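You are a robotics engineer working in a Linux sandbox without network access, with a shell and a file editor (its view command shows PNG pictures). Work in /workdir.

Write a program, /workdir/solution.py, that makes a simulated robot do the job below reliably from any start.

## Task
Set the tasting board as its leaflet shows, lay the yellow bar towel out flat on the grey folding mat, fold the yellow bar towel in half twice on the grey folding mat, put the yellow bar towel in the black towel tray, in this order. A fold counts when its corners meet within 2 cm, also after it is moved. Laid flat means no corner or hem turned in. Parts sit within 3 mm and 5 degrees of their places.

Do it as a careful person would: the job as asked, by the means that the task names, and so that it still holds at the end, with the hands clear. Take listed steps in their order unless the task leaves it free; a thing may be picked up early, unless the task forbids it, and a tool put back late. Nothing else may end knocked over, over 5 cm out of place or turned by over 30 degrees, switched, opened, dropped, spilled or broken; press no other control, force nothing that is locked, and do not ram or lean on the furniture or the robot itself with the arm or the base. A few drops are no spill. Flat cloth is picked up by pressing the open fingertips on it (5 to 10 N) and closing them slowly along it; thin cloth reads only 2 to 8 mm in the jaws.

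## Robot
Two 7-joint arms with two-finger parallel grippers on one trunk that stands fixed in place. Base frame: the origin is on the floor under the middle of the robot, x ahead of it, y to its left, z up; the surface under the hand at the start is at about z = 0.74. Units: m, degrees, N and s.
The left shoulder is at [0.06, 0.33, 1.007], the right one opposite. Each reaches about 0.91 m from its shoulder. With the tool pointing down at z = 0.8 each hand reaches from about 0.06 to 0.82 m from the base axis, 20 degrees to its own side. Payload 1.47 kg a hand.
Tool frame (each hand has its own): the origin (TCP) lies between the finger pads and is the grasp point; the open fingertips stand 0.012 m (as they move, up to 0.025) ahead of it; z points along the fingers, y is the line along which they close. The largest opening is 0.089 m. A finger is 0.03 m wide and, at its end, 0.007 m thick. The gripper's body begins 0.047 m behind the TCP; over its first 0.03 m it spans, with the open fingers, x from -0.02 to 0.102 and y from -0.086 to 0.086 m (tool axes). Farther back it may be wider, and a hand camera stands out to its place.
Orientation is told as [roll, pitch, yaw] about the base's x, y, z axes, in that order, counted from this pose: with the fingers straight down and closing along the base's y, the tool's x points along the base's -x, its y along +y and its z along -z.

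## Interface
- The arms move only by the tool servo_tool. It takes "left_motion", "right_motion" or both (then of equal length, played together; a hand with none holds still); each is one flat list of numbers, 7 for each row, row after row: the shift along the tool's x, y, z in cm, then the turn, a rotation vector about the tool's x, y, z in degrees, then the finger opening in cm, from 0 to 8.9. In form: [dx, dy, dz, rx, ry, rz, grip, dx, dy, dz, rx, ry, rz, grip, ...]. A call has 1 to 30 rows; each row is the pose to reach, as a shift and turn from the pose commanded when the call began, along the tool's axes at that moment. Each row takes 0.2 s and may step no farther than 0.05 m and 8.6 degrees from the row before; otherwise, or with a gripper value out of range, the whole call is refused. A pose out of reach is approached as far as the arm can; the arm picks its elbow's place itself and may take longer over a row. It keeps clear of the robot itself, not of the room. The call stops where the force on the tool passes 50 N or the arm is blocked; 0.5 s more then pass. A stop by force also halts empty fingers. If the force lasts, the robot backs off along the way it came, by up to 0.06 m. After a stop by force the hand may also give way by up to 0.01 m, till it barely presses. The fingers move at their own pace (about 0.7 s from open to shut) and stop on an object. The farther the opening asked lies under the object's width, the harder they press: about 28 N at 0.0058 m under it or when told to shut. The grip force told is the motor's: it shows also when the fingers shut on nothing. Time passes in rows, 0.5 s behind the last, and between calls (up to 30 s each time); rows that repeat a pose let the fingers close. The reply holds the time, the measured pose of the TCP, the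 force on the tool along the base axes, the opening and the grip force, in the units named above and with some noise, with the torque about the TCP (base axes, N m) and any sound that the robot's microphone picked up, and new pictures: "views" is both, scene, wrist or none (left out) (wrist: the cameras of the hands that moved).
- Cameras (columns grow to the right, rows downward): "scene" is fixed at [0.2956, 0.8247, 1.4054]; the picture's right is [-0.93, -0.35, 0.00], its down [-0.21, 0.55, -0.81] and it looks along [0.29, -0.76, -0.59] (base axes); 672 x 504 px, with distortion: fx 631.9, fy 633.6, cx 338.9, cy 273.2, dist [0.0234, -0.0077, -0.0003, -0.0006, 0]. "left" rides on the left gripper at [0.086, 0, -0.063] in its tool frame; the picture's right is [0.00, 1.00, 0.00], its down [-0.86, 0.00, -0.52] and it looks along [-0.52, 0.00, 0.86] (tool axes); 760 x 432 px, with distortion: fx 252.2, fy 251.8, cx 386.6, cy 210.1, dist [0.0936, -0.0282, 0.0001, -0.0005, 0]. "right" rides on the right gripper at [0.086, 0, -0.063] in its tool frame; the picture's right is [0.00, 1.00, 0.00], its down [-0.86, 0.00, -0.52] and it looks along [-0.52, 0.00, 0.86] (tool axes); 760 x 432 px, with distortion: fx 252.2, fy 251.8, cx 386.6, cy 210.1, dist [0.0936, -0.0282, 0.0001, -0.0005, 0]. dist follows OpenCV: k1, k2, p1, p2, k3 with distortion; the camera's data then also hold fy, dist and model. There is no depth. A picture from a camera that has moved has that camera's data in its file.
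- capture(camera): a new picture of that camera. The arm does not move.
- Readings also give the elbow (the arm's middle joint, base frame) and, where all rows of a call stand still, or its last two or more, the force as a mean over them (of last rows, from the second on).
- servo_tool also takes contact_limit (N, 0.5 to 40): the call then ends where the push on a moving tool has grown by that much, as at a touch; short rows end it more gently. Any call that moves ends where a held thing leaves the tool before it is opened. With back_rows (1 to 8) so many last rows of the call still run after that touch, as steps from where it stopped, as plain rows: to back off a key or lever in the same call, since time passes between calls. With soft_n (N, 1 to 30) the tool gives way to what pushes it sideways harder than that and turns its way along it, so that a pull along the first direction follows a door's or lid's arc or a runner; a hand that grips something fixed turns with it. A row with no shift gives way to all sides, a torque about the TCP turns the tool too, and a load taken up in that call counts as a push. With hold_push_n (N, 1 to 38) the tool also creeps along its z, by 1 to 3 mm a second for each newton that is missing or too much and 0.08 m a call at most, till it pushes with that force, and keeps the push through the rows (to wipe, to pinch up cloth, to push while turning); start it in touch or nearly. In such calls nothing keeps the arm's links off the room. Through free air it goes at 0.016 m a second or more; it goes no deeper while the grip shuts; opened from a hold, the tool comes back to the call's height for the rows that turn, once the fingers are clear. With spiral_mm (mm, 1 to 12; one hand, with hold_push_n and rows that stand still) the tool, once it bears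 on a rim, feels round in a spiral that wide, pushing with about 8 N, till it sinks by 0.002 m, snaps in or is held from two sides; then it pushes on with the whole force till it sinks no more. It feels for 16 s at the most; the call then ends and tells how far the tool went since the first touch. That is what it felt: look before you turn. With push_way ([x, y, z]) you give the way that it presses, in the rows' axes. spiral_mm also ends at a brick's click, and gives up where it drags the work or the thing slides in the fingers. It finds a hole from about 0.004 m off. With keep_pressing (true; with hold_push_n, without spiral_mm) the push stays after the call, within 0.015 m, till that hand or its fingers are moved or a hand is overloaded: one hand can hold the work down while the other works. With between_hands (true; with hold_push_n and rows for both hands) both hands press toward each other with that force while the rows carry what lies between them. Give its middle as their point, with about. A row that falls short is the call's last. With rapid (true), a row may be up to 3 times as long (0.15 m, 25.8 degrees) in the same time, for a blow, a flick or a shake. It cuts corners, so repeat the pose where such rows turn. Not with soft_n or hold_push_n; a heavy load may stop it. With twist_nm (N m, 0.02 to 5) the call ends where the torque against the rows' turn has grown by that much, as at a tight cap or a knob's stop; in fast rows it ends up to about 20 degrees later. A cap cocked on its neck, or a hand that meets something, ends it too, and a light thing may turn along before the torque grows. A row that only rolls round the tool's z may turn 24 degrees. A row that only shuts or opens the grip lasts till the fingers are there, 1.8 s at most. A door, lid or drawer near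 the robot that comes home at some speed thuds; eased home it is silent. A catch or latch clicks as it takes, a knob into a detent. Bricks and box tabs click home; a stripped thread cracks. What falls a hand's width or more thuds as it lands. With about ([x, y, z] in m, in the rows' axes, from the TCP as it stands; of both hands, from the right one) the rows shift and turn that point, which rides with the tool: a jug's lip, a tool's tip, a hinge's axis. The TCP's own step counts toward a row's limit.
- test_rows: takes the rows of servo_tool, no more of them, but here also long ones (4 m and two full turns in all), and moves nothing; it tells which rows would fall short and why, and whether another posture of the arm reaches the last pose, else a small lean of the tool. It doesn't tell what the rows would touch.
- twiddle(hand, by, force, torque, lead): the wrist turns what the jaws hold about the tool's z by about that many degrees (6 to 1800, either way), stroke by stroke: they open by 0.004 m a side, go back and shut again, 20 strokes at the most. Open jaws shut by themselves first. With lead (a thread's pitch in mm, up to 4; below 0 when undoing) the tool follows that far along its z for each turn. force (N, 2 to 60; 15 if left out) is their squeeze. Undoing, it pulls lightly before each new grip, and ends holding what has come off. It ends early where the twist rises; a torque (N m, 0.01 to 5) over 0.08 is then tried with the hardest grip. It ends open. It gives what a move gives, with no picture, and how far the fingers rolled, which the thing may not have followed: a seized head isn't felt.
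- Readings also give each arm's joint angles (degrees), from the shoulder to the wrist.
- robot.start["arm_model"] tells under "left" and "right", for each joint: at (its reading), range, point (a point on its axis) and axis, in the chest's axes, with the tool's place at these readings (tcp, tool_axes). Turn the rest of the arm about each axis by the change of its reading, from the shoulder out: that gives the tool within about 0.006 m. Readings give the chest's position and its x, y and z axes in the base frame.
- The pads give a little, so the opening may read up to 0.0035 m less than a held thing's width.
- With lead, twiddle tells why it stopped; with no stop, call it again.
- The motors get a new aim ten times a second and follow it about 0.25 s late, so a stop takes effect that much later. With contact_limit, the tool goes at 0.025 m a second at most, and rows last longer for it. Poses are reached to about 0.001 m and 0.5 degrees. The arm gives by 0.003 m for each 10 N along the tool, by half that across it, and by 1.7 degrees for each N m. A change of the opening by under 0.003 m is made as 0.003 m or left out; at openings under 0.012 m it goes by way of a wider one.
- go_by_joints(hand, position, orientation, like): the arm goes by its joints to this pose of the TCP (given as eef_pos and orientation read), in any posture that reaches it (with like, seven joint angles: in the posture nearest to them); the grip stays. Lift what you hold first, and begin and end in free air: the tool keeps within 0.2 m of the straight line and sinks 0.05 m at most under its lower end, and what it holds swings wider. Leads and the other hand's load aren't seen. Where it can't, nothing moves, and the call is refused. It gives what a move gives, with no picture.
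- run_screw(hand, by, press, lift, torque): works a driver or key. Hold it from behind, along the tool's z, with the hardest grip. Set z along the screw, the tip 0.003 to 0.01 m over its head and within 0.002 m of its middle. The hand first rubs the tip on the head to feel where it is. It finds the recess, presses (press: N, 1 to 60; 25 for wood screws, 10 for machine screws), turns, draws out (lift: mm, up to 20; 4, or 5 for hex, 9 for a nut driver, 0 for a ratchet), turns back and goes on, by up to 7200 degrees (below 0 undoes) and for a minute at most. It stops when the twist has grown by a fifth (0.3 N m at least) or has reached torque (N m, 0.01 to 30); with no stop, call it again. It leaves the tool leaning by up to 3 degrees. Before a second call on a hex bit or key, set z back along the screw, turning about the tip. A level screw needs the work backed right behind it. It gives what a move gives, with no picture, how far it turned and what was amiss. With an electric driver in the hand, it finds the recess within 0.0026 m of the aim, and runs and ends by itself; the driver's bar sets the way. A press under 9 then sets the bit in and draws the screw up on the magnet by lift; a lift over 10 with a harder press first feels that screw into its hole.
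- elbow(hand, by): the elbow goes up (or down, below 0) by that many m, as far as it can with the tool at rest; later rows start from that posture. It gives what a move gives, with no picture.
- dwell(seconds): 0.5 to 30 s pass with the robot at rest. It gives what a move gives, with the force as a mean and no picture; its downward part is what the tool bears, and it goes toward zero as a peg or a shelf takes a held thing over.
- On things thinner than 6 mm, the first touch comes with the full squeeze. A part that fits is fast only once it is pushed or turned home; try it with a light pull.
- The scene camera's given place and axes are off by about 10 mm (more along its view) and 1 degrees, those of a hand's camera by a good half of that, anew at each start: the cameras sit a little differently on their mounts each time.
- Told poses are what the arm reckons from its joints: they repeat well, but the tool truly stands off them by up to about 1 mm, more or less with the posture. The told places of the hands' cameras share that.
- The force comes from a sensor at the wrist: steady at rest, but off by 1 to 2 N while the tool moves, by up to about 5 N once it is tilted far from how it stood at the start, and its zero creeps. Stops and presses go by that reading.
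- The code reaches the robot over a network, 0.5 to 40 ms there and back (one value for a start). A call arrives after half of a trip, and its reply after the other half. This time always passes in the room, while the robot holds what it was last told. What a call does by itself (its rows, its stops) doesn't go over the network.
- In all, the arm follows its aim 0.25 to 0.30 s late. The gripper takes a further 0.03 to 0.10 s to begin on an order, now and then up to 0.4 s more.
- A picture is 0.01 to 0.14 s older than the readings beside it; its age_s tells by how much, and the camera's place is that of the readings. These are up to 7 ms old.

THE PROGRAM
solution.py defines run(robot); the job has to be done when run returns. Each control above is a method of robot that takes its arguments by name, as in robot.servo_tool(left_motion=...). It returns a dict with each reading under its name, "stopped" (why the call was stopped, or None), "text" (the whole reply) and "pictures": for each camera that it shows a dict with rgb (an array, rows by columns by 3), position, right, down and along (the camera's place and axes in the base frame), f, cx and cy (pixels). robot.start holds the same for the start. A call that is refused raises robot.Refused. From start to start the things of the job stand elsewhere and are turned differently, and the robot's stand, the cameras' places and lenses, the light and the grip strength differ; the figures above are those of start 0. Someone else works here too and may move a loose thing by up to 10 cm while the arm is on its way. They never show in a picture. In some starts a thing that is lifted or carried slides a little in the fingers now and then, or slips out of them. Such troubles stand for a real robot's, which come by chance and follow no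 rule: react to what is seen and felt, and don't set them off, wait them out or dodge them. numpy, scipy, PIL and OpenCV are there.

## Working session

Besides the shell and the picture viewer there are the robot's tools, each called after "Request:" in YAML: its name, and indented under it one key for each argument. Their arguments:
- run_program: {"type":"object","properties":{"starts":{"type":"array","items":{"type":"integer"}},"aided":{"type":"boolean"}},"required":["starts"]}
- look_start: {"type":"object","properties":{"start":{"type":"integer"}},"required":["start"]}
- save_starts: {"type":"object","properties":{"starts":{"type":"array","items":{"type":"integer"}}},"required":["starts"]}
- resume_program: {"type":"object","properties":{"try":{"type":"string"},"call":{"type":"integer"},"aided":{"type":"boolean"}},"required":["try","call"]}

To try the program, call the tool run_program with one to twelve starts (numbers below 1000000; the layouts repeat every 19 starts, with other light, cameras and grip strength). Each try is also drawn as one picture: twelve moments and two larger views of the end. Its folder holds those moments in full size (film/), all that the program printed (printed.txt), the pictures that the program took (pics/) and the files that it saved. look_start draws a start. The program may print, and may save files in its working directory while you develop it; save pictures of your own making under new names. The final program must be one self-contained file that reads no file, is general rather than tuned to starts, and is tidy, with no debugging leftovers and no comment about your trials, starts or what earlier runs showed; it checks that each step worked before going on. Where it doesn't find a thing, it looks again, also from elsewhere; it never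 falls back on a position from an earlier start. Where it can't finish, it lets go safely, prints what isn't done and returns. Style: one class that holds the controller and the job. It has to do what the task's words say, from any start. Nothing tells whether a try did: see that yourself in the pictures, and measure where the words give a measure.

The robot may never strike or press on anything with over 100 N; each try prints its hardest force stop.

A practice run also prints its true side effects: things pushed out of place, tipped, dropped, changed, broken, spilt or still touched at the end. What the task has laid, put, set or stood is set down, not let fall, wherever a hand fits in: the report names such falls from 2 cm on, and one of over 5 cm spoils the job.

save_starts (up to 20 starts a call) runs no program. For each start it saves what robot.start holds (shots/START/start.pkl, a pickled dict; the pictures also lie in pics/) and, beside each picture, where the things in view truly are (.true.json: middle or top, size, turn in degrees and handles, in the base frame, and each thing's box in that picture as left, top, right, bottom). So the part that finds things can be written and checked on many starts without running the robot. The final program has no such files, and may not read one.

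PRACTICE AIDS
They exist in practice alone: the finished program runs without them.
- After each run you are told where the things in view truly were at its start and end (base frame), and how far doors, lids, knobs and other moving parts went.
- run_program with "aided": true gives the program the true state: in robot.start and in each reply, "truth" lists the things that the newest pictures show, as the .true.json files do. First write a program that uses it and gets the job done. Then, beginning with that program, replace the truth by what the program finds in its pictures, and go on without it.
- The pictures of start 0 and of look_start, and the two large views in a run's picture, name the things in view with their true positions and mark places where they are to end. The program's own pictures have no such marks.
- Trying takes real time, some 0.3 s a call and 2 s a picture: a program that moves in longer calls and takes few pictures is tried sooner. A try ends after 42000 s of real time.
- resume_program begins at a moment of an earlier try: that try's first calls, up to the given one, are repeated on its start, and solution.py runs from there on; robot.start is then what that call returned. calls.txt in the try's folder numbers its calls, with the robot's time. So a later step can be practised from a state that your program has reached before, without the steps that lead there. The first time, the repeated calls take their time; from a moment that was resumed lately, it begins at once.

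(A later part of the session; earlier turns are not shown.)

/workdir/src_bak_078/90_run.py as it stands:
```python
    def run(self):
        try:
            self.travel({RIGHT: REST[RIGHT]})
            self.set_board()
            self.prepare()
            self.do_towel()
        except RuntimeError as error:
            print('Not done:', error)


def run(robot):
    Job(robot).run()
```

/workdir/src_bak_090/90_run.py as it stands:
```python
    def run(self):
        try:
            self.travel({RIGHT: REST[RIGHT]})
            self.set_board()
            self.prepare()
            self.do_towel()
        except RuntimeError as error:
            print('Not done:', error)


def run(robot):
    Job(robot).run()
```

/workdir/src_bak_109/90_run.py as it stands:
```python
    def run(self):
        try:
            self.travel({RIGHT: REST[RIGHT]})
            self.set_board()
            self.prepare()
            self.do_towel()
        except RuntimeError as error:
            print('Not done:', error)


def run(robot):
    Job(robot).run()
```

```bash
cd /workdir && cat src/70_fold.py src/90_run.py
```

```text
    # ------------------------------------------------------------------ folding and stowing

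    def fold_lengthwise(self, chart):
        """Lift the towel's long middle line at both ends, and draw the hanging halves down together."""
        def station(hand, back, up):
            return aim((FOLD_X + 0.01 + back, self.towel_place()[1] + SIDE[hand] * gap / 2), 0.766 + up, 90 * SIDE[hand])

        corners = self.quad(chart)
        ends = {LEFT: corners[:2], RIGHT: corners[2:]}
        middles = {hand: (one['tip'] + other['tip']) / 2 for hand, (one, other) in ends.items()}
        way = heading(middles[LEFT] - middles[RIGHT])

        def spots():
            return {hand: (middles[hand] - 0.022 * SIDE[hand] * unit(way), way - 90 + 90 * SIDE[hand]) for hand in HANDS}

        self.hover(spots(), OPEN)
        for hand in HANDS:
            close = self.see_close(hand)
            middles[hand] = np.mean([self.end(close, corner, BREADTH / 2) for corner in ends[hand]], 0)
        self.note('middles', middles)
        if self.gather(spots(), 0.05, 6) < 0.0016:
            self.release(dict.fromkeys(HANDS))
            raise Mishap('the middle of the towel is missed')
        gap = norm(self.told[LEFT][:2] - self.told[RIGHT][:2])
        self.sweep({hand: [self.shifted(hand, up=0.12), station(hand, 0.22, 0.146)] for hand in HANDS}, pace=0.02, rest=3)
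        slope = (0.21, 0.136), (0.11, 0.09), (0.025, 0.03), (0, 0.005)
        self.sweep({hand: [station(hand, *knot) for knot in slope] for hand in HANDS}, pace=0.02, rest=1)
        self.release(dict.fromkeys(HANDS), 0.03)

    def squared(self, chart, corner, reach=None):
        """A corner of the folded towel, made exact from its edges. With reach, so much of the fold gives its heading."""
        fold = self.edge(chart, beside(corner, 0.05, 0, 0)[:2], corner['short'])
        turn = 0
        if reach:
            turn = wrap(heading(self.edge(chart, beside(corner, reach, 0, 0)[:2], corner['short']) - fold) - corner['long'])
        long, short = corner['long'] + turn, corner['long'] + turn + 90 * np.sign(wrap(corner['short'] - corner['long']))
        hem = self.edge(chart, beside(corner, 0, 0.06, 0)[:2], long)
        return {'tip': fold + (hem - fold) @ unit(long) * unit(long), 'long': long, 'short': short}

    def pinch_fold(self, corner):
        """Pinch the fold near a corner with the left hand. Returns the corner as it was found.

        One fingertip pins the cloth, and the other sweeps the fold up to it.
        """
        def fingers(width, up):
            return tipped(beside(corner, 0.017, 0.022 - width / 2, 0.0075 + up), yaw, -30 * unit(corner['long']), width)

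        span = 0.034
        easy = easy_yaw(LEFT, corner['tip'])
        yaw = easy + wrap(corner['long'] + 180 - easy)
        for _ in range(3):
            if not self.travel({**REST, LEFT: fingers(span, 0.08)}, grip=span):
                raise Mishap('a hand does not reach the towel')
            corner = self.squared(self.see_close(LEFT, 0.004), corner)
            self.go(LEFT, fingers(span, 0.025))
            self.feel(LEFT, fingers(span, -0.02), 2)
            up = self.told[LEFT][2] - fingers(span, 0)[2]
            widths = span, span, *np.linspace(span, 0.013, 5), 0, 0, 0
            self.play({LEFT: [(fingers(width, up), width) for width in widths]}, hold_push_n=6)
            self.go(LEFT, self.shifted(LEFT, up=0.008), rest=1)
            self.note('lifter', up * 1000, self.width(LEFT) * 1000)
            if self.width(LEFT) > 0.0013:
                return corner
            self.play({LEFT: [(fingers(width, up), width) for width in widths[:1:-1]]})
            self.go(LEFT, self.shifted(LEFT, up=0.06), pace=0.02)
        raise Mishap('the fold of the towel is missed')

    def clasp(self, corner):
        """Comb the hems that hang beside the left hand together, and take them with the right one, if it can."""
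        def fingers(depth, up):
            return clasping(beside(corner, 0.025, 0.06, up) + depth * inward, inward, vec(0, 0, 1), 35)

        inward = vec(*unit(corner['long'] + wrap(corner['short'] - corner['long']) / 3), 0)
        self.travel({RIGHT: fingers(-0.04, 0.165)}, grip=0.06)
        self.reading = self.robot.elbow(hand=RIGHT, by=0.3)
        for _ in range(2):
            self.go(RIGHT, fingers(-0.04, 0.125), rest=2)
            self.go(RIGHT, fingers(0.018, 0.125), pace=0.012, rest=2)
            widths = 0.05, 0.04, 0.035, 0.03, 0.026, 0.023, 0.02, 0.02
            comb = np.linspace((0.018, 0.125), (0.015, 0.095), len(widths))
            self.play({RIGHT: [(fingers(*point), width) for point, width in zip(comb, widths)]})
            self.work_fingers({RIGHT: None}, (0.02, 0.013, 0, 0, 0))
            self.note('clasp', self.width(RIGHT) * 1000)
            if self.width(RIGHT) > 0.002:
                return True
            self.go(RIGHT, grip=0.06, rest=3)
        self.travel({RIGHT: fingers(-0.06, 0.165)}, clear=0)
        return False

    def take_end(self, corner):
        """Raise an end of the halved towel by its fold, and pass it to the right hand. Returns its open corner."""
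        corner = self.pinch_fold(corner)
        back, pinched = unit(corner['long']), self.shifted(LEFT)
        way = [tipped(beside(corner, *point), pinched[3], -lean * back)
               for *point, lean in ((0.04, 0.045, 0.06, 30), (0.055, 0.06, 0.155, 40))]
        if not self.sweep({LEFT: way}, pace=0.012, rest=2):
            raise Mishap('the towel has slipped out')
        if not self.clasp(corner):
            self.go(LEFT, way[0], pinched, pace=0.012)
            self.release({LEFT: corner['short'] + 180}, 0.034)
            raise Mishap('the hems of the towel are missed')
        self.work_fingers({LEFT: None}, (0, 0.013, 0.025, 0.03))
        self.go(LEFT, self.shifted(LEFT, 0.02 * back, 0.025), self.shifted(LEFT, 0.09 * back, 0.1), pace=0.02)
        self.travel({LEFT: REST[LEFT]})
        return opposite(corner)

    def lay_end(self, corner):
        """Draw the hanging hems down till the folded corner lies at its place, and stroke them over flat."""
        slope = (0.176, 0.18, -15), (0.116, 0.13, -15), (0.066, 0.08, 7.5), (0.022, 0.04, 30)
        self.sweep({RIGHT: [hanging(corner, CLASP[0] + along, up, swing) for along, up, swing in slope]},
                   pace=0.015, rest=2)
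        down = hanging(corner, CLASP[0] - 0.002, 0.02, 30)
        if not self.sweep({RIGHT: [down]}, pace=0.008, rest=2):
            raise Mishap('the towel has slipped out')
        out, way = vec(*-unit(corner['long']), 0), matrix(down)[:3, 1]
        way *= np.sign(way @ out)
        stroke = (0, 0), (0.013, 0.01), (0.02, 0.02), (0.02, 0.03), (0.02, 0.04), (0.02, 0.05)
        self.play({RIGHT: [(down + (*out * shift - way * width / 2, 0, 0, 0), width) for width, shift in stroke]})
        self.go(RIGHT, self.shifted(RIGHT, 0.02 * out[:2], 0.08), pace=0.015)
        self.go(RIGHT, self.shifted(RIGHT, up=0.1))
        self.untangle(RIGHT, -180)

    def fold_across(self, chart):
        """Take the right end of the halved towel, draw the left one clear of the board, and lay them together."""
        _, goal, _, corner = self.quad(chart)
        corner = self.take_end(self.squared(chart, corner, 0.3))
        draw = max(goal['tip'][1] - min(self.board_end() - 0.14, self.mat[1, 3] + 0.08), 0.03)
        way = (0.05, 0.12, 30), (0.02, 0.16, 15), (0.155 - draw, 0.19, 15)
        if not self.sweep({RIGHT: [hanging(corner, *knot) for knot in way]}, pace=0.015, rest=2):
            raise Mishap('the towel has slipped out')
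        near = goal['tip'] - draw * unit(corner['long'])
        self.travel({LEFT: aim(near + (-0.1, 0), 0.93, 180, (25, 0))}, grip=OPEN)
        close = self.see_close(LEFT, 0.008)
        goal = {**goal, 'tip': self.tip(close, near, diagonal(goal), 0.07)}
        hem = [self.edge(close, beside(goal, 0, across, 0)[:2], goal['long']) for across in (0.02, 0.11)]
        short = heading(hem[1] - hem[0])
        self.note('goal', goal['tip'] * 1000, short)
        goal = {'tip': beside(goal, 0.002, 0.002, 0)[:2], 'long': corner['long'] + 180, 'short': short}
        self.travel({LEFT: REST[LEFT]})
        self.lay_end(goal)

    def take_hems(self, hem, way):
        """Pin the folded towel with one left fingertip, and sweep its four hems up to it with the other.

        The hand is rolled so that the sweeping fingertip stays on the table while the other presses on the cloth.
        """
        def fingers(width, up):
            width = max(width, 0.005)
            thick = np.interp(width, (0.005, 0.013, 0.03), (0.004, 0.0045, 0.0038))
            roll = np.degrees(np.arcsin(thick / (width + 0.007)))
            ahead, down = width / 2 * unit(roll)
            point = vec(*hem + (ahead - NIP) * unit(way), TABLE + thick + up - down)
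            return tipped(point, way + 90, stretching(LEFT, hem) - roll * unit(way), width)

        span = NIP + 0.01
        if not self.travel({**REST, LEFT: fingers(span, 0.08)}, grip=span):
            raise Mishap('a hand does not reach the towel')
        hem = self.edge(self.see_close(LEFT, 0.008), hem, way + 180)
        self.go(LEFT, fingers(span, 0.025))
        self.feel(LEFT, fingers(span, -0.02), 2)
        up = self.told[LEFT][2] - fingers(span, 0)[2]
        widths = span, span, *np.linspace(span, 0.013, 10), 0, 0, 0
        self.play({LEFT: [(fingers(width, up - 0.001 * (width == 0)), width) for width in widths]}, hold_push_n=10)
        self.go(LEFT, self.shifted(LEFT, 0.01 * unit(way), 0.03), pace=0.006, rest=1)
        self.note('hems', hem * 1000, way, up * 1000, self.width(LEFT) * 1000)
        if self.width(LEFT) < 0.003:
            self.set_hems(way)
            raise Mishap('not all layers of the towel are caught')

    def set_hems(self, way):
        """Set the held hems down, and draw the towel back a little with the rear fingertip, so that they unroll."""
        def fingers(width, up, back=0):
            point = vec(*rear + (width / 2 - back) * unit(way), TABLE + up + width / 2 * np.sin(np.radians(20)))
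            return tipped(point, self.told[LEFT][3], stretching(LEFT, rear) + 20 * unit(way), width)

        tool = matrix(self.told[LEFT])
        rear = (tool[:3, 3] + tool[:3, 2] * tip_length(0))[:2]
        self.go(LEFT, fingers(0, 0.02), pace=0.01)
        self.play({LEFT: [(fingers(width, 0.02), width) for width in (0, 0.013, 0.025, 0.037, 0.05, 0.05)]})
        self.feel(LEFT, fingers(0.05, 0), 2)
        up = self.told[LEFT][2] - fingers(0.05, 0)[2]
        self.note('set', up * 1000)
        self.play(self.steps({LEFT: [fingers(0.05, up, 0.015)]}, pace=0.004), hold_push_n=3)
        self.go(LEFT, self.shifted(LEFT, up=0.08), pace=0.02)

    def tow(self, way, knots):
        """Draw the folded towel by its hems through (x, y, height) knots. Returns its heading then.

        It stays flat, since its halves would slide apart if they hung. The hand turns as the towel trails it.
        """
        tool, lean = matrix(self.told[LEFT]), self.told[LEFT][4:]
        knots = np.array([tool[:3, 3] + tool[:3, 2] * tip_length(0) - (0, 0, TABLE), *knots])
        marks = np.r_[0, np.cumsum(norm(np.diff(knots, axis=0), axis=1))]
        tail, poses = knots[0, :2] - TRAIL * unit(way), []
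        for mark in np.linspace(0, marks[-1], int(marks[-1] / 0.005) + 2)[1:]:
            *xy, up = (np.interp(mark, marks, values) for values in knots.T)
            way += wrap(heading(xy - tail) - way)
            tail = xy - TRAIL * unit(way)
            poses.append(tipped(vec(*xy, TABLE + up), way + 90, stretching(LEFT, xy) + lean * ramp(mark, 0.05, 0)))
        self.sweep({LEFT: poses}, pace=0.012, rest=2)
        self.note('towed', way, self.width(LEFT) * 1000)
        return way

    def stow(self, chart):
        """Draw the folded towel round behind the board and over the rim into the tray."""
        way = 90
        for tries in itertools.count():
            self.find_tray()
            inside = carry(np.linalg.inv(self.tray), np.c_[chart['rim'], np.zeros(len(chart['rim']))])[:, :2]
            self.note('in tray', inside.min(0) * 1000, inside.max(0) * 1000, 'size', np.sort(cv2.minAreaRect(chart['rim'].astype(np.float32))[1]) * 1000, chart['area'] * 1e4)
            if (abs(inside) < (0.1, 0.135)).all():
                return
            if tries == 5:
                raise RuntimeError('the towel is not in the tray')
            middle, size, turn = cv2.minAreaRect(chart['rim'].astype(np.float32))
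            way += wrap(turn + 90 * (size[1] > size[0]) - way, 180)
            hem = middle + max(size) / 2 * unit(way)
            try:
                if self.tray[1, 3] - middle[1] < 0.04:
                    self.slide(LEFT, vec(*middle), self.tray[:2, 3] - middle, 4)
                else:
                    self.take_hems(hem, way)
                    way = self.tow(way, self.course(hem - NIP * unit(way)))
                    self.set_hems(way)
                    middle = self.told[LEFT][:2] - 0.06 * unit(way)
            except Mishap as error:
                self.note('mishap', error)
                self.let_go()
            chart = self.see_towel(vec(*middle), 0.012)

    def course(self, start):
        """The (x, y, height) knots that lead the hand from a place round the board's end and along the tray."""
        along = unit(90 + wrap(heading(self.tray[:2, 1]) - 90, 180))
        lane = [(*self.tray[:2, 3] + (0.005, 0) + mark * along, up) for mark, up in (
            (-0.25, 0.03), (-0.19, 0.06), (-0.1, 0.06), (-0.02, 0.035), (0.118 - NIP, 0.02))]
        bend = [(lane[0][0] - 0.07, min(start[1] + 0.03, self.board_end() - 0.12), 0.02)] * int(start[0] < lane[0][0] - 0.08)
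        return bend + [knot for knot in lane[:-1] if knot[1] > start[1] + 0.03] + lane[-1:]

    # ------------------------------------------------------------------ the job

    def fold(self, step, chart, before, after):
        """Fold the towel from one size to another. Returns its chart then, or None if it has to be laid out anew.

        Halves that do not meet make the outline wider by half as much.
        """
        for _ in range(3):
            try:
                step(chart)
            except Mishap as error:
                self.note('mishap', error)
                self.let_go()
            chart = self.see_towel(vec(FOLD_X + 0.07, self.towel_place()[1]), 0.01 if after[1] < LENGTH else 0.006)
            misfit = self.misfit(chart, *after)
            self.note('FOLD', misfit * 1000)
            halved = np.r_[np.tile(np.less(after, before), 2), True]
            if misfit.min() > -0.013 and (misfit < np.where(halved, 0.012, 0.021)).all():
                return chart
            if abs(self.misfit(chart, *before)).max() > 0.03:
                break
        return None

    def fold_twice(self):
        """Lay the towel out and fold it, from the beginning again if a fold fails. Returns its chart."""
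        sizes = (BREADTH, LENGTH), (BREADTH / 2, LENGTH), (BREADTH / 2, LENGTH / 2)
        for _ in range(3):
            chart = self.fold(self.fold_lengthwise, self.lay_out(), *sizes[:2])
            chart = chart and self.fold(self.fold_across, chart, *sizes[1:])
            if chart:
                return chart
        raise RuntimeError('the corners of the towel do not meet')

    def run(self):
        undone = ['set the tasting board', 'lay out and fold the towel', 'put the towel in the tray']
        try:
            self.travel({RIGHT: REST[RIGHT]})
            self.set_board()
            self.make_room()
            del undone[0]
            self.find_tray()
            self.calibrate_right()
            chart = self.fold_twice()
            del undone[0]
            self.stow(chart)
            undone = ['keep the tasting board set']
            self.set_board()
            self.travel(REST)
        except (RuntimeError, self.robot.Refused) as error:
            print(f'Not done: {"; ".join(undone)} ({error}).')
            with contextlib.suppress(self.robot.Refused):
                self.let_go()


def run(robot):
    Job(robot).run()
```

```bash
cd /workdir && cat src/50_cloth.py src/60_towel.py
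```

```text
    # ------------------------------------------------------------------ seeing the towel

    def chart(self, view, height=0.003):
        """The towel as a view shows it, seen from above: maps of cloth, stripe and what is shown, and its outline."""
        def blur(image, size):
            return cv2.GaussianBlur(image.astype(np.float32), (0, 0), size / CELL)

        things = self.others() + [({'solids': [block(0.13, 0.055, 0, 0.024)]}, self.board)]
        shown = self.level(view, view['free'] & ~self.shadow(view, things, 0), TOWEL_AREA, height, CELL) > 0.99
        red, green, blue = cv2.split(self.level(view, view['image'], TOWEL_AREA, height, CELL))
        tint = blur((1.8 * green - 0.8 * red - blue) / (red + green + 20), 0.001) * (red > 0.9 * green) * shown
        yellow = ramp(tint / np.maximum(ndimage.maximum_filter(blur(tint, 0.003), 21), 0.11), 0.25, 0.75)
        glare = (np.minimum(red, green) > 250) & (yellow > 0.3)
        core = ndimage.binary_opening((yellow > 0.9) | glare, iterations=2)
        near = blur(core, 0.008)
        light = np.minimum(*(colour * near / (blur(colour * core, 0.008) + 1e-3) for colour in (red, green)))
        stripe = ramp(light, 0.8, 0.96) * (1 - yellow) * (near > 0.03) * shown
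        labels, count = ndimage.label(ndimage.binary_closing(yellow + stripe > 0.5, iterations=2))
        inside = ndimage.binary_erosion(labels, iterations=3) & (stripe > 0.8)
        sizes = np.minimum(*(ndimage.sum(part, labels, range(1, count + 1)) * CELL ** 2 for part in (core, 6 * inside)))
        if not count or sizes.max() < 0.002:
            return None
        cloth = ndimage.binary_fill_holes(labels == sizes.argmax() + 1)
        rim, clear = cloth & ~ndimage.binary_erosion(cloth), ndimage.binary_erosion(shown, iterations=2)
        return {'cloth': cloth, 'stripe': np.float32(stripe * cloth), 'area': cloth.sum() * CELL ** 2,
                'rim': self.places(rim), 'free rim': self.places(rim & clear), 'middle': self.places(cloth).mean(0),
                'whole': clear[rim].mean() > 0.97}

    @staticmethod
    def places(mask):
        return np.argwhere(mask) * CELL + np.array(TOWEL_AREA)[:, 0]

    def read(self, chart, layer, points):
        return self.sample(chart[layer], ((points - np.array(TOWEL_AREA)[:, 0]) / CELL)[..., ::-1])

    def corners(self, chart):
        """The towel's own corners that lie open, told from folds by how the stripes end; the surest first.

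        Each has its tip, the headings of its long and short hem, and a score.
        """
        def mean(layer, start, end, offsets):
            return np.max([self.read(chart, layer, ends[:, None] + np.linspace((start, v), (end, v), 7) @ axes).mean(1)
                           for v in offsets], 0)

        stripe = cv2.GaussianBlur(chart['stripe'], (0, 0), 1.5)
        slope = (cv2.Sobel(stripe, -1, 0, 1) + 1j * cv2.Sobel(stripe, -1, 1, 0)) ** 2
        grain = np.degrees(np.angle(-ndimage.gaussian_filter(slope, 4)))[stripe > 0.7] / 2
        longs = np.tile(np.r_[grain, grain + 180], 2)
        shorts = longs + np.repeat((90, -90), len(longs) // 2)
        axes = np.stack([unit(longs).T, unit(shorts).T], 1)
        ends = np.tile(self.places(stripe > 0.7), (4, 1)) - 0.022 * axes[:, 0]
        if not len(ends):
            return []
        scores = np.prod([ramp(mean(layer, *lines), wrong, right) for layer, wrong, right, *lines in CORNER], 0)
        beyond = mean('cloth', -0.016, -0.008, [0, 0.02]), mean('cloth', 0.005, 0.05, [-0.032])
        scores *= 1 - 0.7 * abs(beyond[0] - beyond[1])
        corners = []
        while scores.max() > 0.2:
            i = scores.argmax()
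            near = norm(ends - ends[i], axis=1) < 0.03
            tip = ends[near & (scores > 0.8 * scores[i]) & ((axes * axes[i]).sum((1, 2)) > 1.8)].mean(0) - 0.0145 * axes[i, 1]
            on_top = min(beyond[0][i], beyond[1][i]) > 0.5
            corners.append({'tip': tip if on_top else self.tip(chart, tip, (longs[i] + shorts[i]) / 2, 0.025),
                            'long': longs[i], 'short': shorts[i], 'score': scores[i], 'on top': on_top})
            scores[near] = 0
        return corners

    @staticmethod
    def tip(chart, near, inward, radius):
        """The point of the outline near a place that stands out farthest against a heading."""
        rim = chart['rim'][norm(chart['rim'] - near, axis=1) < radius]
        if not len(rim):
            return near
        depth = rim @ unit(inward)
        return rim[depth < depth.min() + 0.002].mean(0) - 0.002 * unit(inward)

    @staticmethod
    def edge(chart, near, inward, rim='free rim'):
        """Where the outline crosses a heading within 3 cm of a place."""
        depth, aside = ((chart[rim] - near) @ unit(way) for way in (inward, inward + 90))
        depth = depth[(abs(depth) < 0.03) & (abs(aside) < 0.015)]
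        if len(depth) < 4:
            raise Mishap('the towel is not where it was')
        return near + (np.median(depth) - CELL / 2) * unit(inward)

    def end(self, chart, corner, inset):
        """The point of the short edge at a corner that lies that far from the long hem."""
        along = 0.03 * unit(corner['long'])
        hem = self.edge(chart, corner['tip'] + along, corner['short'])
        return self.edge(chart, hem - along + inset * unit(corner['short']), corner['long'], 'rim')

    def peak(self, chart, inward):
        """The outline's foremost point against a heading, as a corner, with how much blunter than square it is."""
        tip = self.tip(chart, chart['middle'], inward, 1)
        blunt = np.ptp(chart['rim'][(chart['rim'] - tip) @ unit(inward) < 0.01] @ unit(inward + 90)) / 2 - 0.01
        return {'tip': tip, 'long': inward + 45, 'short': inward - 45, 'blunt': blunt,
                'score': ramp(blunt, 0.06, 0), 'on top': False}

    def quad(self, chart):
        """The four corners of the outline: near left, far left, far right, near right."""
        turn = wrap(cv2.minAreaRect(chart['rim'].astype(np.float32))[2], 90)
        corners = [self.peak(chart, turn + inward) for inward in (-45, -135, 135, 45)]
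        for i, corner in enumerate(corners):
            sides = sorted((corners[k]['tip'] - corner['tip'] for k in (i - 1, i - 3)), key=norm)
            corner.update(short=heading(sides[0]), long=heading(sides[1]), score=max(corner['score'], 0.6))
        return corners

    def likely_corners(self, chart):
        """The corners that show as such, and the points of the outline, which may be corners that are rolled up."""
        if min(abs(self.misfit(chart, *sides)).max() for sides in ((BREADTH, LENGTH), (LENGTH, BREADTH))) < 0.05:
            return self.quad(chart)
        corners = [{**corner, 'score': corner['score'] ** (4 if corner['on top'] else 0.6)} for corner in self.corners(chart)]
        corners = [corner for corner in corners if corner['score'] > 0.66]
        for peak in sorted((self.peak(chart, inward) for inward in range(0, 360, 10)), key=lambda peak: peak['blunt']):
            if all(norm(peak['tip'] - corner['tip']) > 0.05 for corner in corners):
                known = any(norm(peak['tip'] - tip) < 0.045 for tip in self.laid_corners)
                peak['score'] *= 0.9 if known else 0.4
                corners += [peak, {**peak, 'long': peak['short'], 'short': peak['long']}]
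        return corners

    def misfit(self, chart, breadth, length):
        """How far the outline's sides and area are from those of a rectangle that lies across the robot's front."""
        tips = np.array([corner['tip'] for corner in self.quad(chart)])
        sides = norm(tips - np.roll(tips, -1, 0), axis=1)
        bulge = (chart['area'] - cv2.contourArea(tips.astype(np.float32))) / length
        return np.r_[sides - (breadth, length, breadth, length), bulge]

    def see_close(self, hand, height=0.003):
        """Chart what the hand's camera shows of the towel."""
        chart = self.chart(self.look(hand), height)
        if chart is None:
            raise Mishap('the towel is not where it was')
        return chart

    def look_down(self, hand, xy, height=1.1):
        """A view from above of a place, with the other hand out of the way."""
        offset = xy - (0.1, 0) - SHOULDER[hand]
        over = aim(SHOULDER[hand] + offset * min(1, 0.68 / norm(offset)), height, 180 * SIDE[hand], (25, 0))
        self.travel({**REST, hand: over}, grip=OPEN)
        return self.look(hand)

    def see_towel(self, near, height=0.003):
        """Chart the whole towel. It is looked for near a place first, then all over the table."""
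        for place in (near, *(self.mat[:2, 3] + shift for shift in ((0.2, 0), (0, 0), (0.15, -0.25), (0.15, 0.3)))):
            for _ in range(3):
                view = self.look_down(RIGHT if place[1] < 0.1 else LEFT, place)
                if not self.fit_board([view], slide=4):
                    self.note('board moved?')
                    self.survey([])
                chart = self.chart(view, height)
                if chart is None:
                    break
                if chart['whole'] or norm(chart['middle'] - place) < 0.03:
                    return chart
                place = chart['middle']
        raise RuntimeError('cannot find the towel')

    def find_tray(self):
        """Find the tray: where it was last or beyond the board, else all around there."""
        near = self.board[:2, 3] + (0.2, 0.05) if self.tray is None else self.tray[:2, 3]
        for shift in ((0, 0), (0, 0.12), (0, -0.12), (-0.1, 0.25), (0.1, -0.25)):
            pose = self.find_flat([self.look_down(LEFT, near + shift)], TRAY, 0.3)
            if pose is not None:
                self.tray = pose
                return
        raise RuntimeError('cannot find the tray')

    def calibrate_right(self):
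        """Fit the right hand's camera to the board and the mat, as the left one has found them."""
        views = []
        for *shift, yaw, lean in ((0.1, 0.06, -90, 0), (0.08, -0.05, -180, 20), (0.12, 0.14, -180, 25), (0.1, -0.08, -270, 0)):
            self.travel({**REST, RIGHT: aim(self.mat[:2, 3] + shift, 1.07, yaw, (lean, 0))}, grip=OPEN)
            views.append(self.look(RIGHT))
        lines = [carry(pose, line) for shape, pose in ((BOARD, self.board), (MAT, self.mat)) for line in shape['lines']]
        self.calibrate(views, {'solids': [], 'step': 0.006, 'lines': lines}, np.eye(4), np.zeros(6))

    # ------------------------------------------------------------------ handling cloth

    def holds(self, hand):
        return self.grip[hand] == 0 and self.width(hand) > 0.0008

    def clear_way(self, hand):
        self.travel({other: REST[other] for other in HANDS if other != hand})

    def hover(self, spots, width, clear=0.93):
        """Bring hands over their (place, yaw), at a height for a close look."""
        if not self.travel({hand: aim(xy, 0.86, yaw) for hand, (xy, yaw) in spots.items()}, clear, width):
            raise Mishap('a hand does not reach the towel')

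    def touch_down(self, spots, width):
        """Set the fingertips of each hand on the cloth at its (place, yaw)."""
        def fingers(hand, up):
            return aim(spots[hand][0], TABLE + tip_length(width) + up, spots[hand][1])

        self.move({hand: [fingers(hand, 0.06), fingers(hand, 0.025)] for hand in spots}, grip=width)
        for hand in spots:
            if norm(self.pose(hand)[:2] - spots[hand][0]) > 0.005 or not self.feel(hand, fingers(hand, -0.01), 2):
                raise Mishap('a hand does not reach the towel')

    def work_fingers(self, outward, widths, **options):
        """Take the fingers through some openings. Toward a hand's heading, only the finger on that side moves."""
        self.play({hand: [(self.shifted(hand, (0, 0) if way is None else (width - widths[0]) / 2 * unit(way)), width)
                          for width in widths] for hand, way in outward.items()}, **options)

    def gather(self, spots, span, force, outward=None):
        """Press the open fingertips on the cloth and close them slowly along it."""
        self.touch_down(spots, span)
        self.work_fingers(dict.fromkeys(spots, outward), (span, *np.linspace(span, 0.013, int(span / 0.007)), 0, 0, 0),
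                          hold_push_n=force)
        self.move({hand: [self.shifted(hand, up=0.008)] for hand in spots}, rest=1)
        self.note('gather', [round(self.width(hand) * 1000, 1) for hand in spots])
        return min(map(self.width, spots))

    def pinch(self, hand, edge, inward, yaw, depth, force):
        """Pin the cloth with one fingertip, that deep inside an edge, and sweep the edge up to it with the other."""
        span = depth + 0.01
        return self.gather({hand: (edge + (depth - span / 2) * unit(inward), yaw)}, span, force, inward + 180)

    def release(self, outward, span=0.05):
        """Open toward each hand's heading, so that the pinched cloth springs flat, and rise."""
        self.work_fingers(outward, (0, *np.linspace(0.013, span, 4), span, span))
        self.move({hand: [self.shifted(hand, up=0.08)] for hand in outward}, pace=0.02)

    def slide(self, hand, xy, shift, force):
        """Press the open fingertips on the towel at a place, and shift it as it lies."""
        spot = {hand: (xy, easy_yaw(hand, xy) + wrap(heading(shift) - easy_yaw(hand, xy), 180))}
        self.clear_way(hand)
        self.hover(spot, 0.06)
        self.touch_down(spot, 0.06)
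        self.play(self.steps({hand: [self.told[hand], self.shifted(hand, shift)]}, pace=0.008), hold_push_n=force)
        self.go(hand, self.shifted(hand, up=0.08), pace=0.02)

    def sweep(self, ways, **options):
        """Move hands that hold the towel. If one loses it they go on; False once neither has it."""
        for _ in range(3):
            if self.move(ways, **options) or not any(map(self.holds, ways)):
                break
            lead = next(iter(ways))
            last = np.argmin([norm(pose[:3] - self.told[lead][:3]) for pose in ways[lead]])
            ways = {hand: way[min(last + 1, len(way) - 1):] for hand, way in ways.items()}
        return any(map(self.holds, ways))

    def let_go(self):
        """Set down whatever the hands hold, and draw them back."""
        for hand in HANDS:
            if self.holds(hand) or (self.held and hand == LEFT):
                self.go(hand, aim(self.told[hand], max(min(self.told[hand][2], 0.87), 0.78), self.told[hand][3]), pace=0.02)
                self.feel(hand, aim(self.told[hand], 0.76, self.told[hand][3]), 2)
                self.go(hand, grip=0.06, rest=4)
        self.held = None
        self.travel(REST)

    # ------------------------------------------------------------------ laying the towel out

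    def board_end(self):
        """How far to the right the board reaches."""
        return carry(self.board, rectangle(0.1275, 0.0525, 0))[:, 1].min()

    def towel_place(self):
        """The middle of the open towel's place on the mat, clear of the board."""
        x, y = self.mat[:2, 3]
        return vec(x, np.clip(self.board_end() - 0.235, y - 0.038, y))

    def make_room(self):
        """Nudge the board to the left if it covers the towel's place on the mat: by under 5 cm, where that will do."""
        def fingers(past, z):
            end = self.board[:2, 3] - 0.1275 * unit(way)
            return aim(end + (past - 0.02) * unit(way), z, way, 20 * unit(way))

        for _ in range(3):
            lack = self.mat[1, 3] + 0.225 - self.board_end()
            if lack < 0.03:
                return
            way = 90 + wrap(heading(self.board[:2, 0]) - 90, 180)
            self.travel({**REST, LEFT: fingers(-0.03, 0.88)}, grip=0.06)
            there = self.fit_board([self.look(LEFT)], slide=4)
            if there:
                self.go(LEFT, fingers(-0.015, TABLE + 0.0285), pace=0.02)
                self.feel(LEFT, fingers(max(min(lack, 0.044), lack - 0.046), TABLE + 0.0285), 15)
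                self.go(LEFT, fingers(-0.015, 0.79), fingers(-0.015, 0.9))
            self.set_board()
            if there and self.board_end() > self.mat[1, 3] + 0.17:
                return
        raise RuntimeError('the board covers the mat')

    def has_room(self, hand, xy, spare=0.0):
        """Whether the hand can pinch at this place, clear of the tray and the board."""
        gaps = [(abs(carry(np.linalg.inv(pose), (*xy, TABLE))[:2]) - half).max()
                for pose, half in ((self.tray, (0.12, 0.155)), (self.board, (0.14, 0.08)))]
        return min(gaps) > 0 and 0.17 < norm(xy - SHOULDER[hand]) < REACH + spare and xy[0] > self.mat[0, 3] - 0.19

    def pair_plan(self, pair):
        """How to lift the towel by two corners, and what that is worth.

        The plan names the hem between them, the hand that goes first, how far it draws the other corner
        into reach, the hand that still falls short if any, and each hand's first and last yaw.
        """
        line = pair[LEFT]['tip'] - pair[RIGHT]['tip']
        swing = wrap(90 - heading(line))
        arms = [np.linspace(SHOULDER[hand], pair[hand]['tip'], 20) for hand in HANDS]
        worth = pair[LEFT]['score'] * pair[RIGHT]['score'] * (1 - abs(swing) / 900) * (abs(swing) < 125)
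        worth *= ramp(norm(arms[0][:, None] - arms[1], axis=2).min(), 0.08, 0.14)
        for hem, length, gain in (('long', LENGTH, 3), ('short', BREADTH, 1.2)):
            if all(corner['score'] > 0.4 and abs(wrap(corner[hem] - heading(-SIDE[hand] * line))) < 20
                   for hand, corner in pair.items()):
                worth *= gain if abs(norm(line) - length) < 0.06 else 0.5
        worth *= 0.5 if norm(line) > LENGTH + 0.03 else 1
        hem = 'long' if norm(line) > 0.3 else 'short'
        first, second = sorted(HANDS, key=lambda hand: pair[hand]['tip'][0])
        draws = np.outer(np.arange(0, 0.09 if norm(line) > 0.25 else 0.01, 0.01), SIDE[first] * unit(heading(line)))
        far = norm(pair[second]['tip'] + draws - SHOULDER[second], axis=1)
        draw = draws[np.maximum(far, REACH - 0.004).argmin()]
        short = first if norm(pair[first]['tip'] - SHOULDER[first]) > REACH else second if far.min() > REACH else None
        yaws = {}
        for hand, corner in pair.items():
            easy = easy_yaw(hand, corner['tip'])
            bend = 90 * np.sign(wrap(corner[hem] - diagonal(corner)))
            turn = swing + wrap(-135 * SIDE[hand] - diagonal(corner) - bend - swing)
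            last = min(vec(225, 45)[:1 + (hem == 'long')] * SIDE[hand], key=lambda last: abs(last - turn - easy))
            yaws[hand] = last - turn, last
            worth *= (abs(last - turn - easy) < 160) * (0.93 if bend * SIDE[hand] > 0 else 1)
        return {'worth': worth * (0.8 if short else 1), 'pair': pair, 'hem': hem, 'order': (first, second),
                'draw': draw, 'short': short, 'yaws': yaws}

    def take_corner(self, hand, corner, yaw, slack=0.03):
        """Pinch a corner, after a close look that finds it within some slack of its place."""
        inward = diagonal(corner)
        for depth in (0.036, 0.042):
            self.hover({hand: (corner['tip'] + 0.012 * unit(inward), yaw)}, depth + 0.01, clear=0.93 * (depth < 0.04))
            chart = self.see_close(hand)
            tips = [self.tip(chart, corner['tip'], inward, slack + 0.02)]
            if corner['on top']:
                tips = [seen['tip'] for seen in self.corners(chart) if abs(wrap(seen['long'] - corner['long'])) < 30]
            tips = [tip for tip in tips if norm(tip - corner['tip']) < slack]
            self.note('corner', hand, corner['tip'], tips)
            if not tips:
                break
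            if self.pinch(hand, tips[0], inward, yaw, depth, 5) > 0.0016:
                return
            self.release({hand: inward + 180})
        raise Mishap('a corner of the towel is missed')

    def take_pair(self, plan):
        """Pinch a corner with each hand. The first one makes way for the second, or draws it into reach."""
        pair, (first, second) = plan['pair'], plan['order']
        line = pair[first]['tip'] - pair[second]['tip']
        away = unit(heading(line))
        self.clear_way(first)
        self.take_corner(first, pair[first], plan['yaws'][first][0])
        taken = self.shifted(first)
        if norm(line) < 0.25:
            self.go(first, aim(taken[:2] + 0.02 * away, 0.78, taken[3], -30 * away))
        else:
            self.go(first, self.shifted(first, plan['draw'], 0.015), pace=0.015)
        try:
            self.take_corner(second, {**pair[second], 'tip': pair[second]['tip'] + plan['draw']},
                             plan['yaws'][second][0], 0.03 + 0.7 * norm(plan['draw']))
        except Mishap:
            self.travel({second: REST[second]})
            self.go(first, taken, pace=0.015)
            self.release({first: diagonal(pair[first]) + 180})
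            raise

    def tauten(self, hang, gap):
        """Draw the hands apart till the hem between them pulls. Returns the gap at which it is just slack."""
        def pull():
            return (self.reading['right_force'][1] - self.reading['left_force'][1]) / 2

        slack = pull()
        while gap < LENGTH + 0.03 and all(map(self.holds, HANDS)) and pull() - slack < 0.7:
            gap += 0.006
            self.move({hand: [hang(hand, gap)] for hand in HANDS}, rest=2)
        self.note('taut', gap, pull() - slack)
        return gap - 0.002 - 0.002 * np.clip(pull() - slack, 0, 4)

    def spread(self, yaws, hem):
        """Lift the towel by what the hands hold till it hangs free, and draw it down flat toward the robot."""
        def station(hand, gap, share):
            """A hand's pose on the slope, from 1 at its top to 0 at its end."""
            x, y = self.towel_place()
            if hem == 'long':
                drop, lean, end = 0.255, 28, (x - 0.11, y)
            else:
                drop, lean, end = 0.38, 60, (max(0.28, x - 0.15), min(y + 0.05, -0.13))
            back, up, lean = (np.interp(share, (0, 0.1, 0.8, 0.95, 1), values) for values in (
                (0, 0.03, drop - 0.025, drop + 0.06, drop + 0.06), (0.008, 0.025, drop - 0.035, drop + 0.01, drop + 0.03),
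                (0, 0, 0.9 * lean, lean, lean)))
            inward = 12 * (hem == 'short') * min(1, 5 * up)
            return aim(vec(*end) + (back, SIDE[hand] * gap / 2), 0.766 + up, yaws[hand], (lean, -SIDE[hand] * inward))

        def lift(hand, share, rise):
            start, end = self.told[hand], station(hand, gap, 1)
            pose = start + (end - start) * (share, share, rise, share, rise, share)
            if len(yaws) == 2:
                line = self.told[LEFT][:2] - self.told[RIGHT][:2]
                turned = unit(heading(line) + share * wrap(90 - heading(line))) * (norm(line) + share * (gap - norm(line)))
                pose[:2] += SIDE[hand] / 2 * (turned - (1 - share) * line - share * vec(0, gap))
            return pose

        gap = 0.2 if hem == 'short' else min(norm(self.told[LEFT][:2] - self.told[RIGHT][:2]), 0.35)
        course = (0, 0.2), (0.15, 0.65), (0.4, 0.85), (0.7, 0.95), (1, 1)
        if not self.sweep({hand: [lift(hand, *knot) for knot in course] for hand in yaws}, pace=0.03, rest=4):
            return
        if all(map(self.holds, HANDS)):
            gap = self.tauten(lambda hand, gap: station(hand, gap, 1), gap)
            hem = 'long' if gap > 0.32 else 'short'
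        if self.sweep({hand: [station(hand, gap, share) for share in (1, 0.95, 0.8, 0.1, 0)] for hand in yaws}, pace=0.03):
            self.release({hand: 135 * SIDE[hand] for hand in yaws if self.holds(hand)})

    def inside(self, chart, hand):
        """The places well inside the outline that a hand can work at; any in its reach if none is clear of things."""
        depth = ndimage.distance_transform_edt(chart['cloth']) * CELL
        places = self.places(depth > min(0.035, 0.7 * depth.max()))[::10]
        places = places[norm(places - SHOULDER[hand], axis=1) < REACH]
        roomy = [self.has_room(hand, place) for place in places]
        return places[roomy] if any(roomy) else places

    def shove(self, chart, hand, tip):
        """Slide the towel as it lies till a corner is in the hand's reach."""
        way = heading(SHOULDER[hand] - tip)
        shift = (norm(SHOULDER[hand] - tip) - REACH + 0.015) * unit(way)
        xy = min(self.inside(chart, hand), key=lambda place: norm(place - tip - 0.06 * unit(way)), default=None)
        if xy is None:
            return self.fetch(chart)
        self.slide(hand, xy, shift, 6)
        self.laid_corners = [corner + shift for corner in self.laid_corners]

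    def fetch(self, chart):
        """Pick the towel up anywhere with one hand, and draw it out on the mat."""
        hand = LEFT if chart['middle'][1] > 0 else RIGHT
        places = self.inside(chart, hand)
        if not len(places):
            raise RuntimeError('the towel is out of reach')
        spot = {hand: (places[self.dice.integers(len(places))], 225 * SIDE[hand])}
        self.clear_way(hand)
        self.hover(spot, 0.05)
        self.gather(spot, 0.05, 6)
        self.spread({hand: 225 * SIDE[hand]}, 'short')

    def stroke(self, corner, under):
        """Smooth a curled corner outward with shut fingers. One that curls under is first rolled inward."""
        def fingers(depth, up):
            return aim(corner['tip'] + depth * unit(inward), TABLE + tip_length(0) + up, yaw)

        inward = diagonal(corner)
        hand = LEFT if corner['tip'][1] > self.mat[1, 3] else RIGHT
        yaw = easy_yaw(hand, corner['tip']) + wrap(inward + 90 - easy_yaw(hand, corner['tip']), 180)
        self.travel({**REST, hand: fingers(0.004 if under else 0.045, 0.06)}, grip=0)
        if under:
            self.go(hand, fingers(0.004, 0.02), pace=0.02)
            self.feel(hand, fingers(0.025, -0.008), 2)
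            up = self.told[hand][2] - fingers(0, 0)[2]
            self.play(self.steps({hand: [fingers(0.035, up), fingers(0.012 - corner['blunt'], up)]}, pace=0.005), hold_push_n=3)
        else:
            self.go(hand, fingers(0.045, 0.006), pace=0.02)
            self.go(hand, fingers(0.002, 0.006), pace=0.006)
            self.feel(hand, fingers(0.002, -0.01), 5)
        self.go(hand, self.shifted(hand, up=0.06), pace=0.02)

    def lies_open(self, chart, slack):
        """Whether the whole towel lies along the mat and on it."""
        tips = np.array([(*corner['tip'], TABLE) for corner in self.quad(chart)])
        beyond = abs(carry(np.linalg.inv(self.mat), tips)[:, :2]) - (0.17, 0.245)
        return abs(self.misfit(chart, BREADTH, LENGTH)).max() < slack and beyond.max() < 0.012

    def open_further(self, chart, chance):
        """Take one step toward the open towel; chance is how much the choice of corners is left to the dice."""
        corners = self.likely_corners(chart)
        self.note('corners', [(c['tip'], round(float(c['score']), 2)) for c in corners[:6]])
        pairs = [dict(zip(HANDS, two)) for two in itertools.permutations(corners, 2)]
        plans = [self.pair_plan(pair) for pair in pairs
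                 if all(self.has_room(hand, corner['tip'], 0.07) for hand, corner in pair.items())]
        plan = max(plans, key=lambda plan: plan['worth'] * (1 - chance * self.dice.random()), default={'worth': 0})
        if plan['worth'] < 0.05:
            self.note('fetch')
            return self.fetch(chart)
        self.note('pair', {k: v for k, v in plan.items() if k != 'pair'}, [c['tip'] for c in plan['pair'].values()])
        if plan['short']:
            return self.shove(chart, plan['short'], plan['pair'][plan['short']]['tip'])
        self.take_pair(plan)
        self.spread({hand: plan['yaws'][hand][1] for hand in HANDS}, plan['hem'])
        self.laid_corners = [self.told[hand][:2] for hand in HANDS if plan['pair'][hand]['score'] > 0.6]

    def lay_out(self):
        """Lay the towel out flat on the mat and return its chart.

        A pinched corner stays curled, which hardly shows from above if it stands up, so those on the right are always stroked.
        """
        strokes = 0
        for turn in itertools.count():
            chart = self.see_towel(self.towel_place() + (0.12, 0.03))
            if self.board_end() < self.mat[1, 3] + 0.17:
                self.make_room()
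            curled = {i: corner for i, corner in enumerate(self.quad(chart))
                      if corner['blunt'] > (0.0035, 0.006, 0.012)[strokes] or i > 1 and not strokes}
            self.note('flat?', 'blunt', vec(*[c['blunt'] for c in self.quad(chart)]) * 1000, 'misfit', self.misfit(chart, BREADTH, LENGTH) * 1000)
            if self.lies_open(chart, 0.018) and not curled:
                return chart
            if turn == 11:
                raise RuntimeError('the towel does not lie flat')
            try:
                if self.lies_open(chart, 0.035) and curled and strokes < 2:
                    strokes += 1
                    for i, corner in curled.items():
                        self.stroke(corner, (i == 0) == (strokes == 1))
                else:
                    strokes = 0
                    self.open_further(chart, 0.8 * ramp(turn, 3, 8))
            except Mishap as error:
                self.note('mishap', error)
                self.let_go()
```

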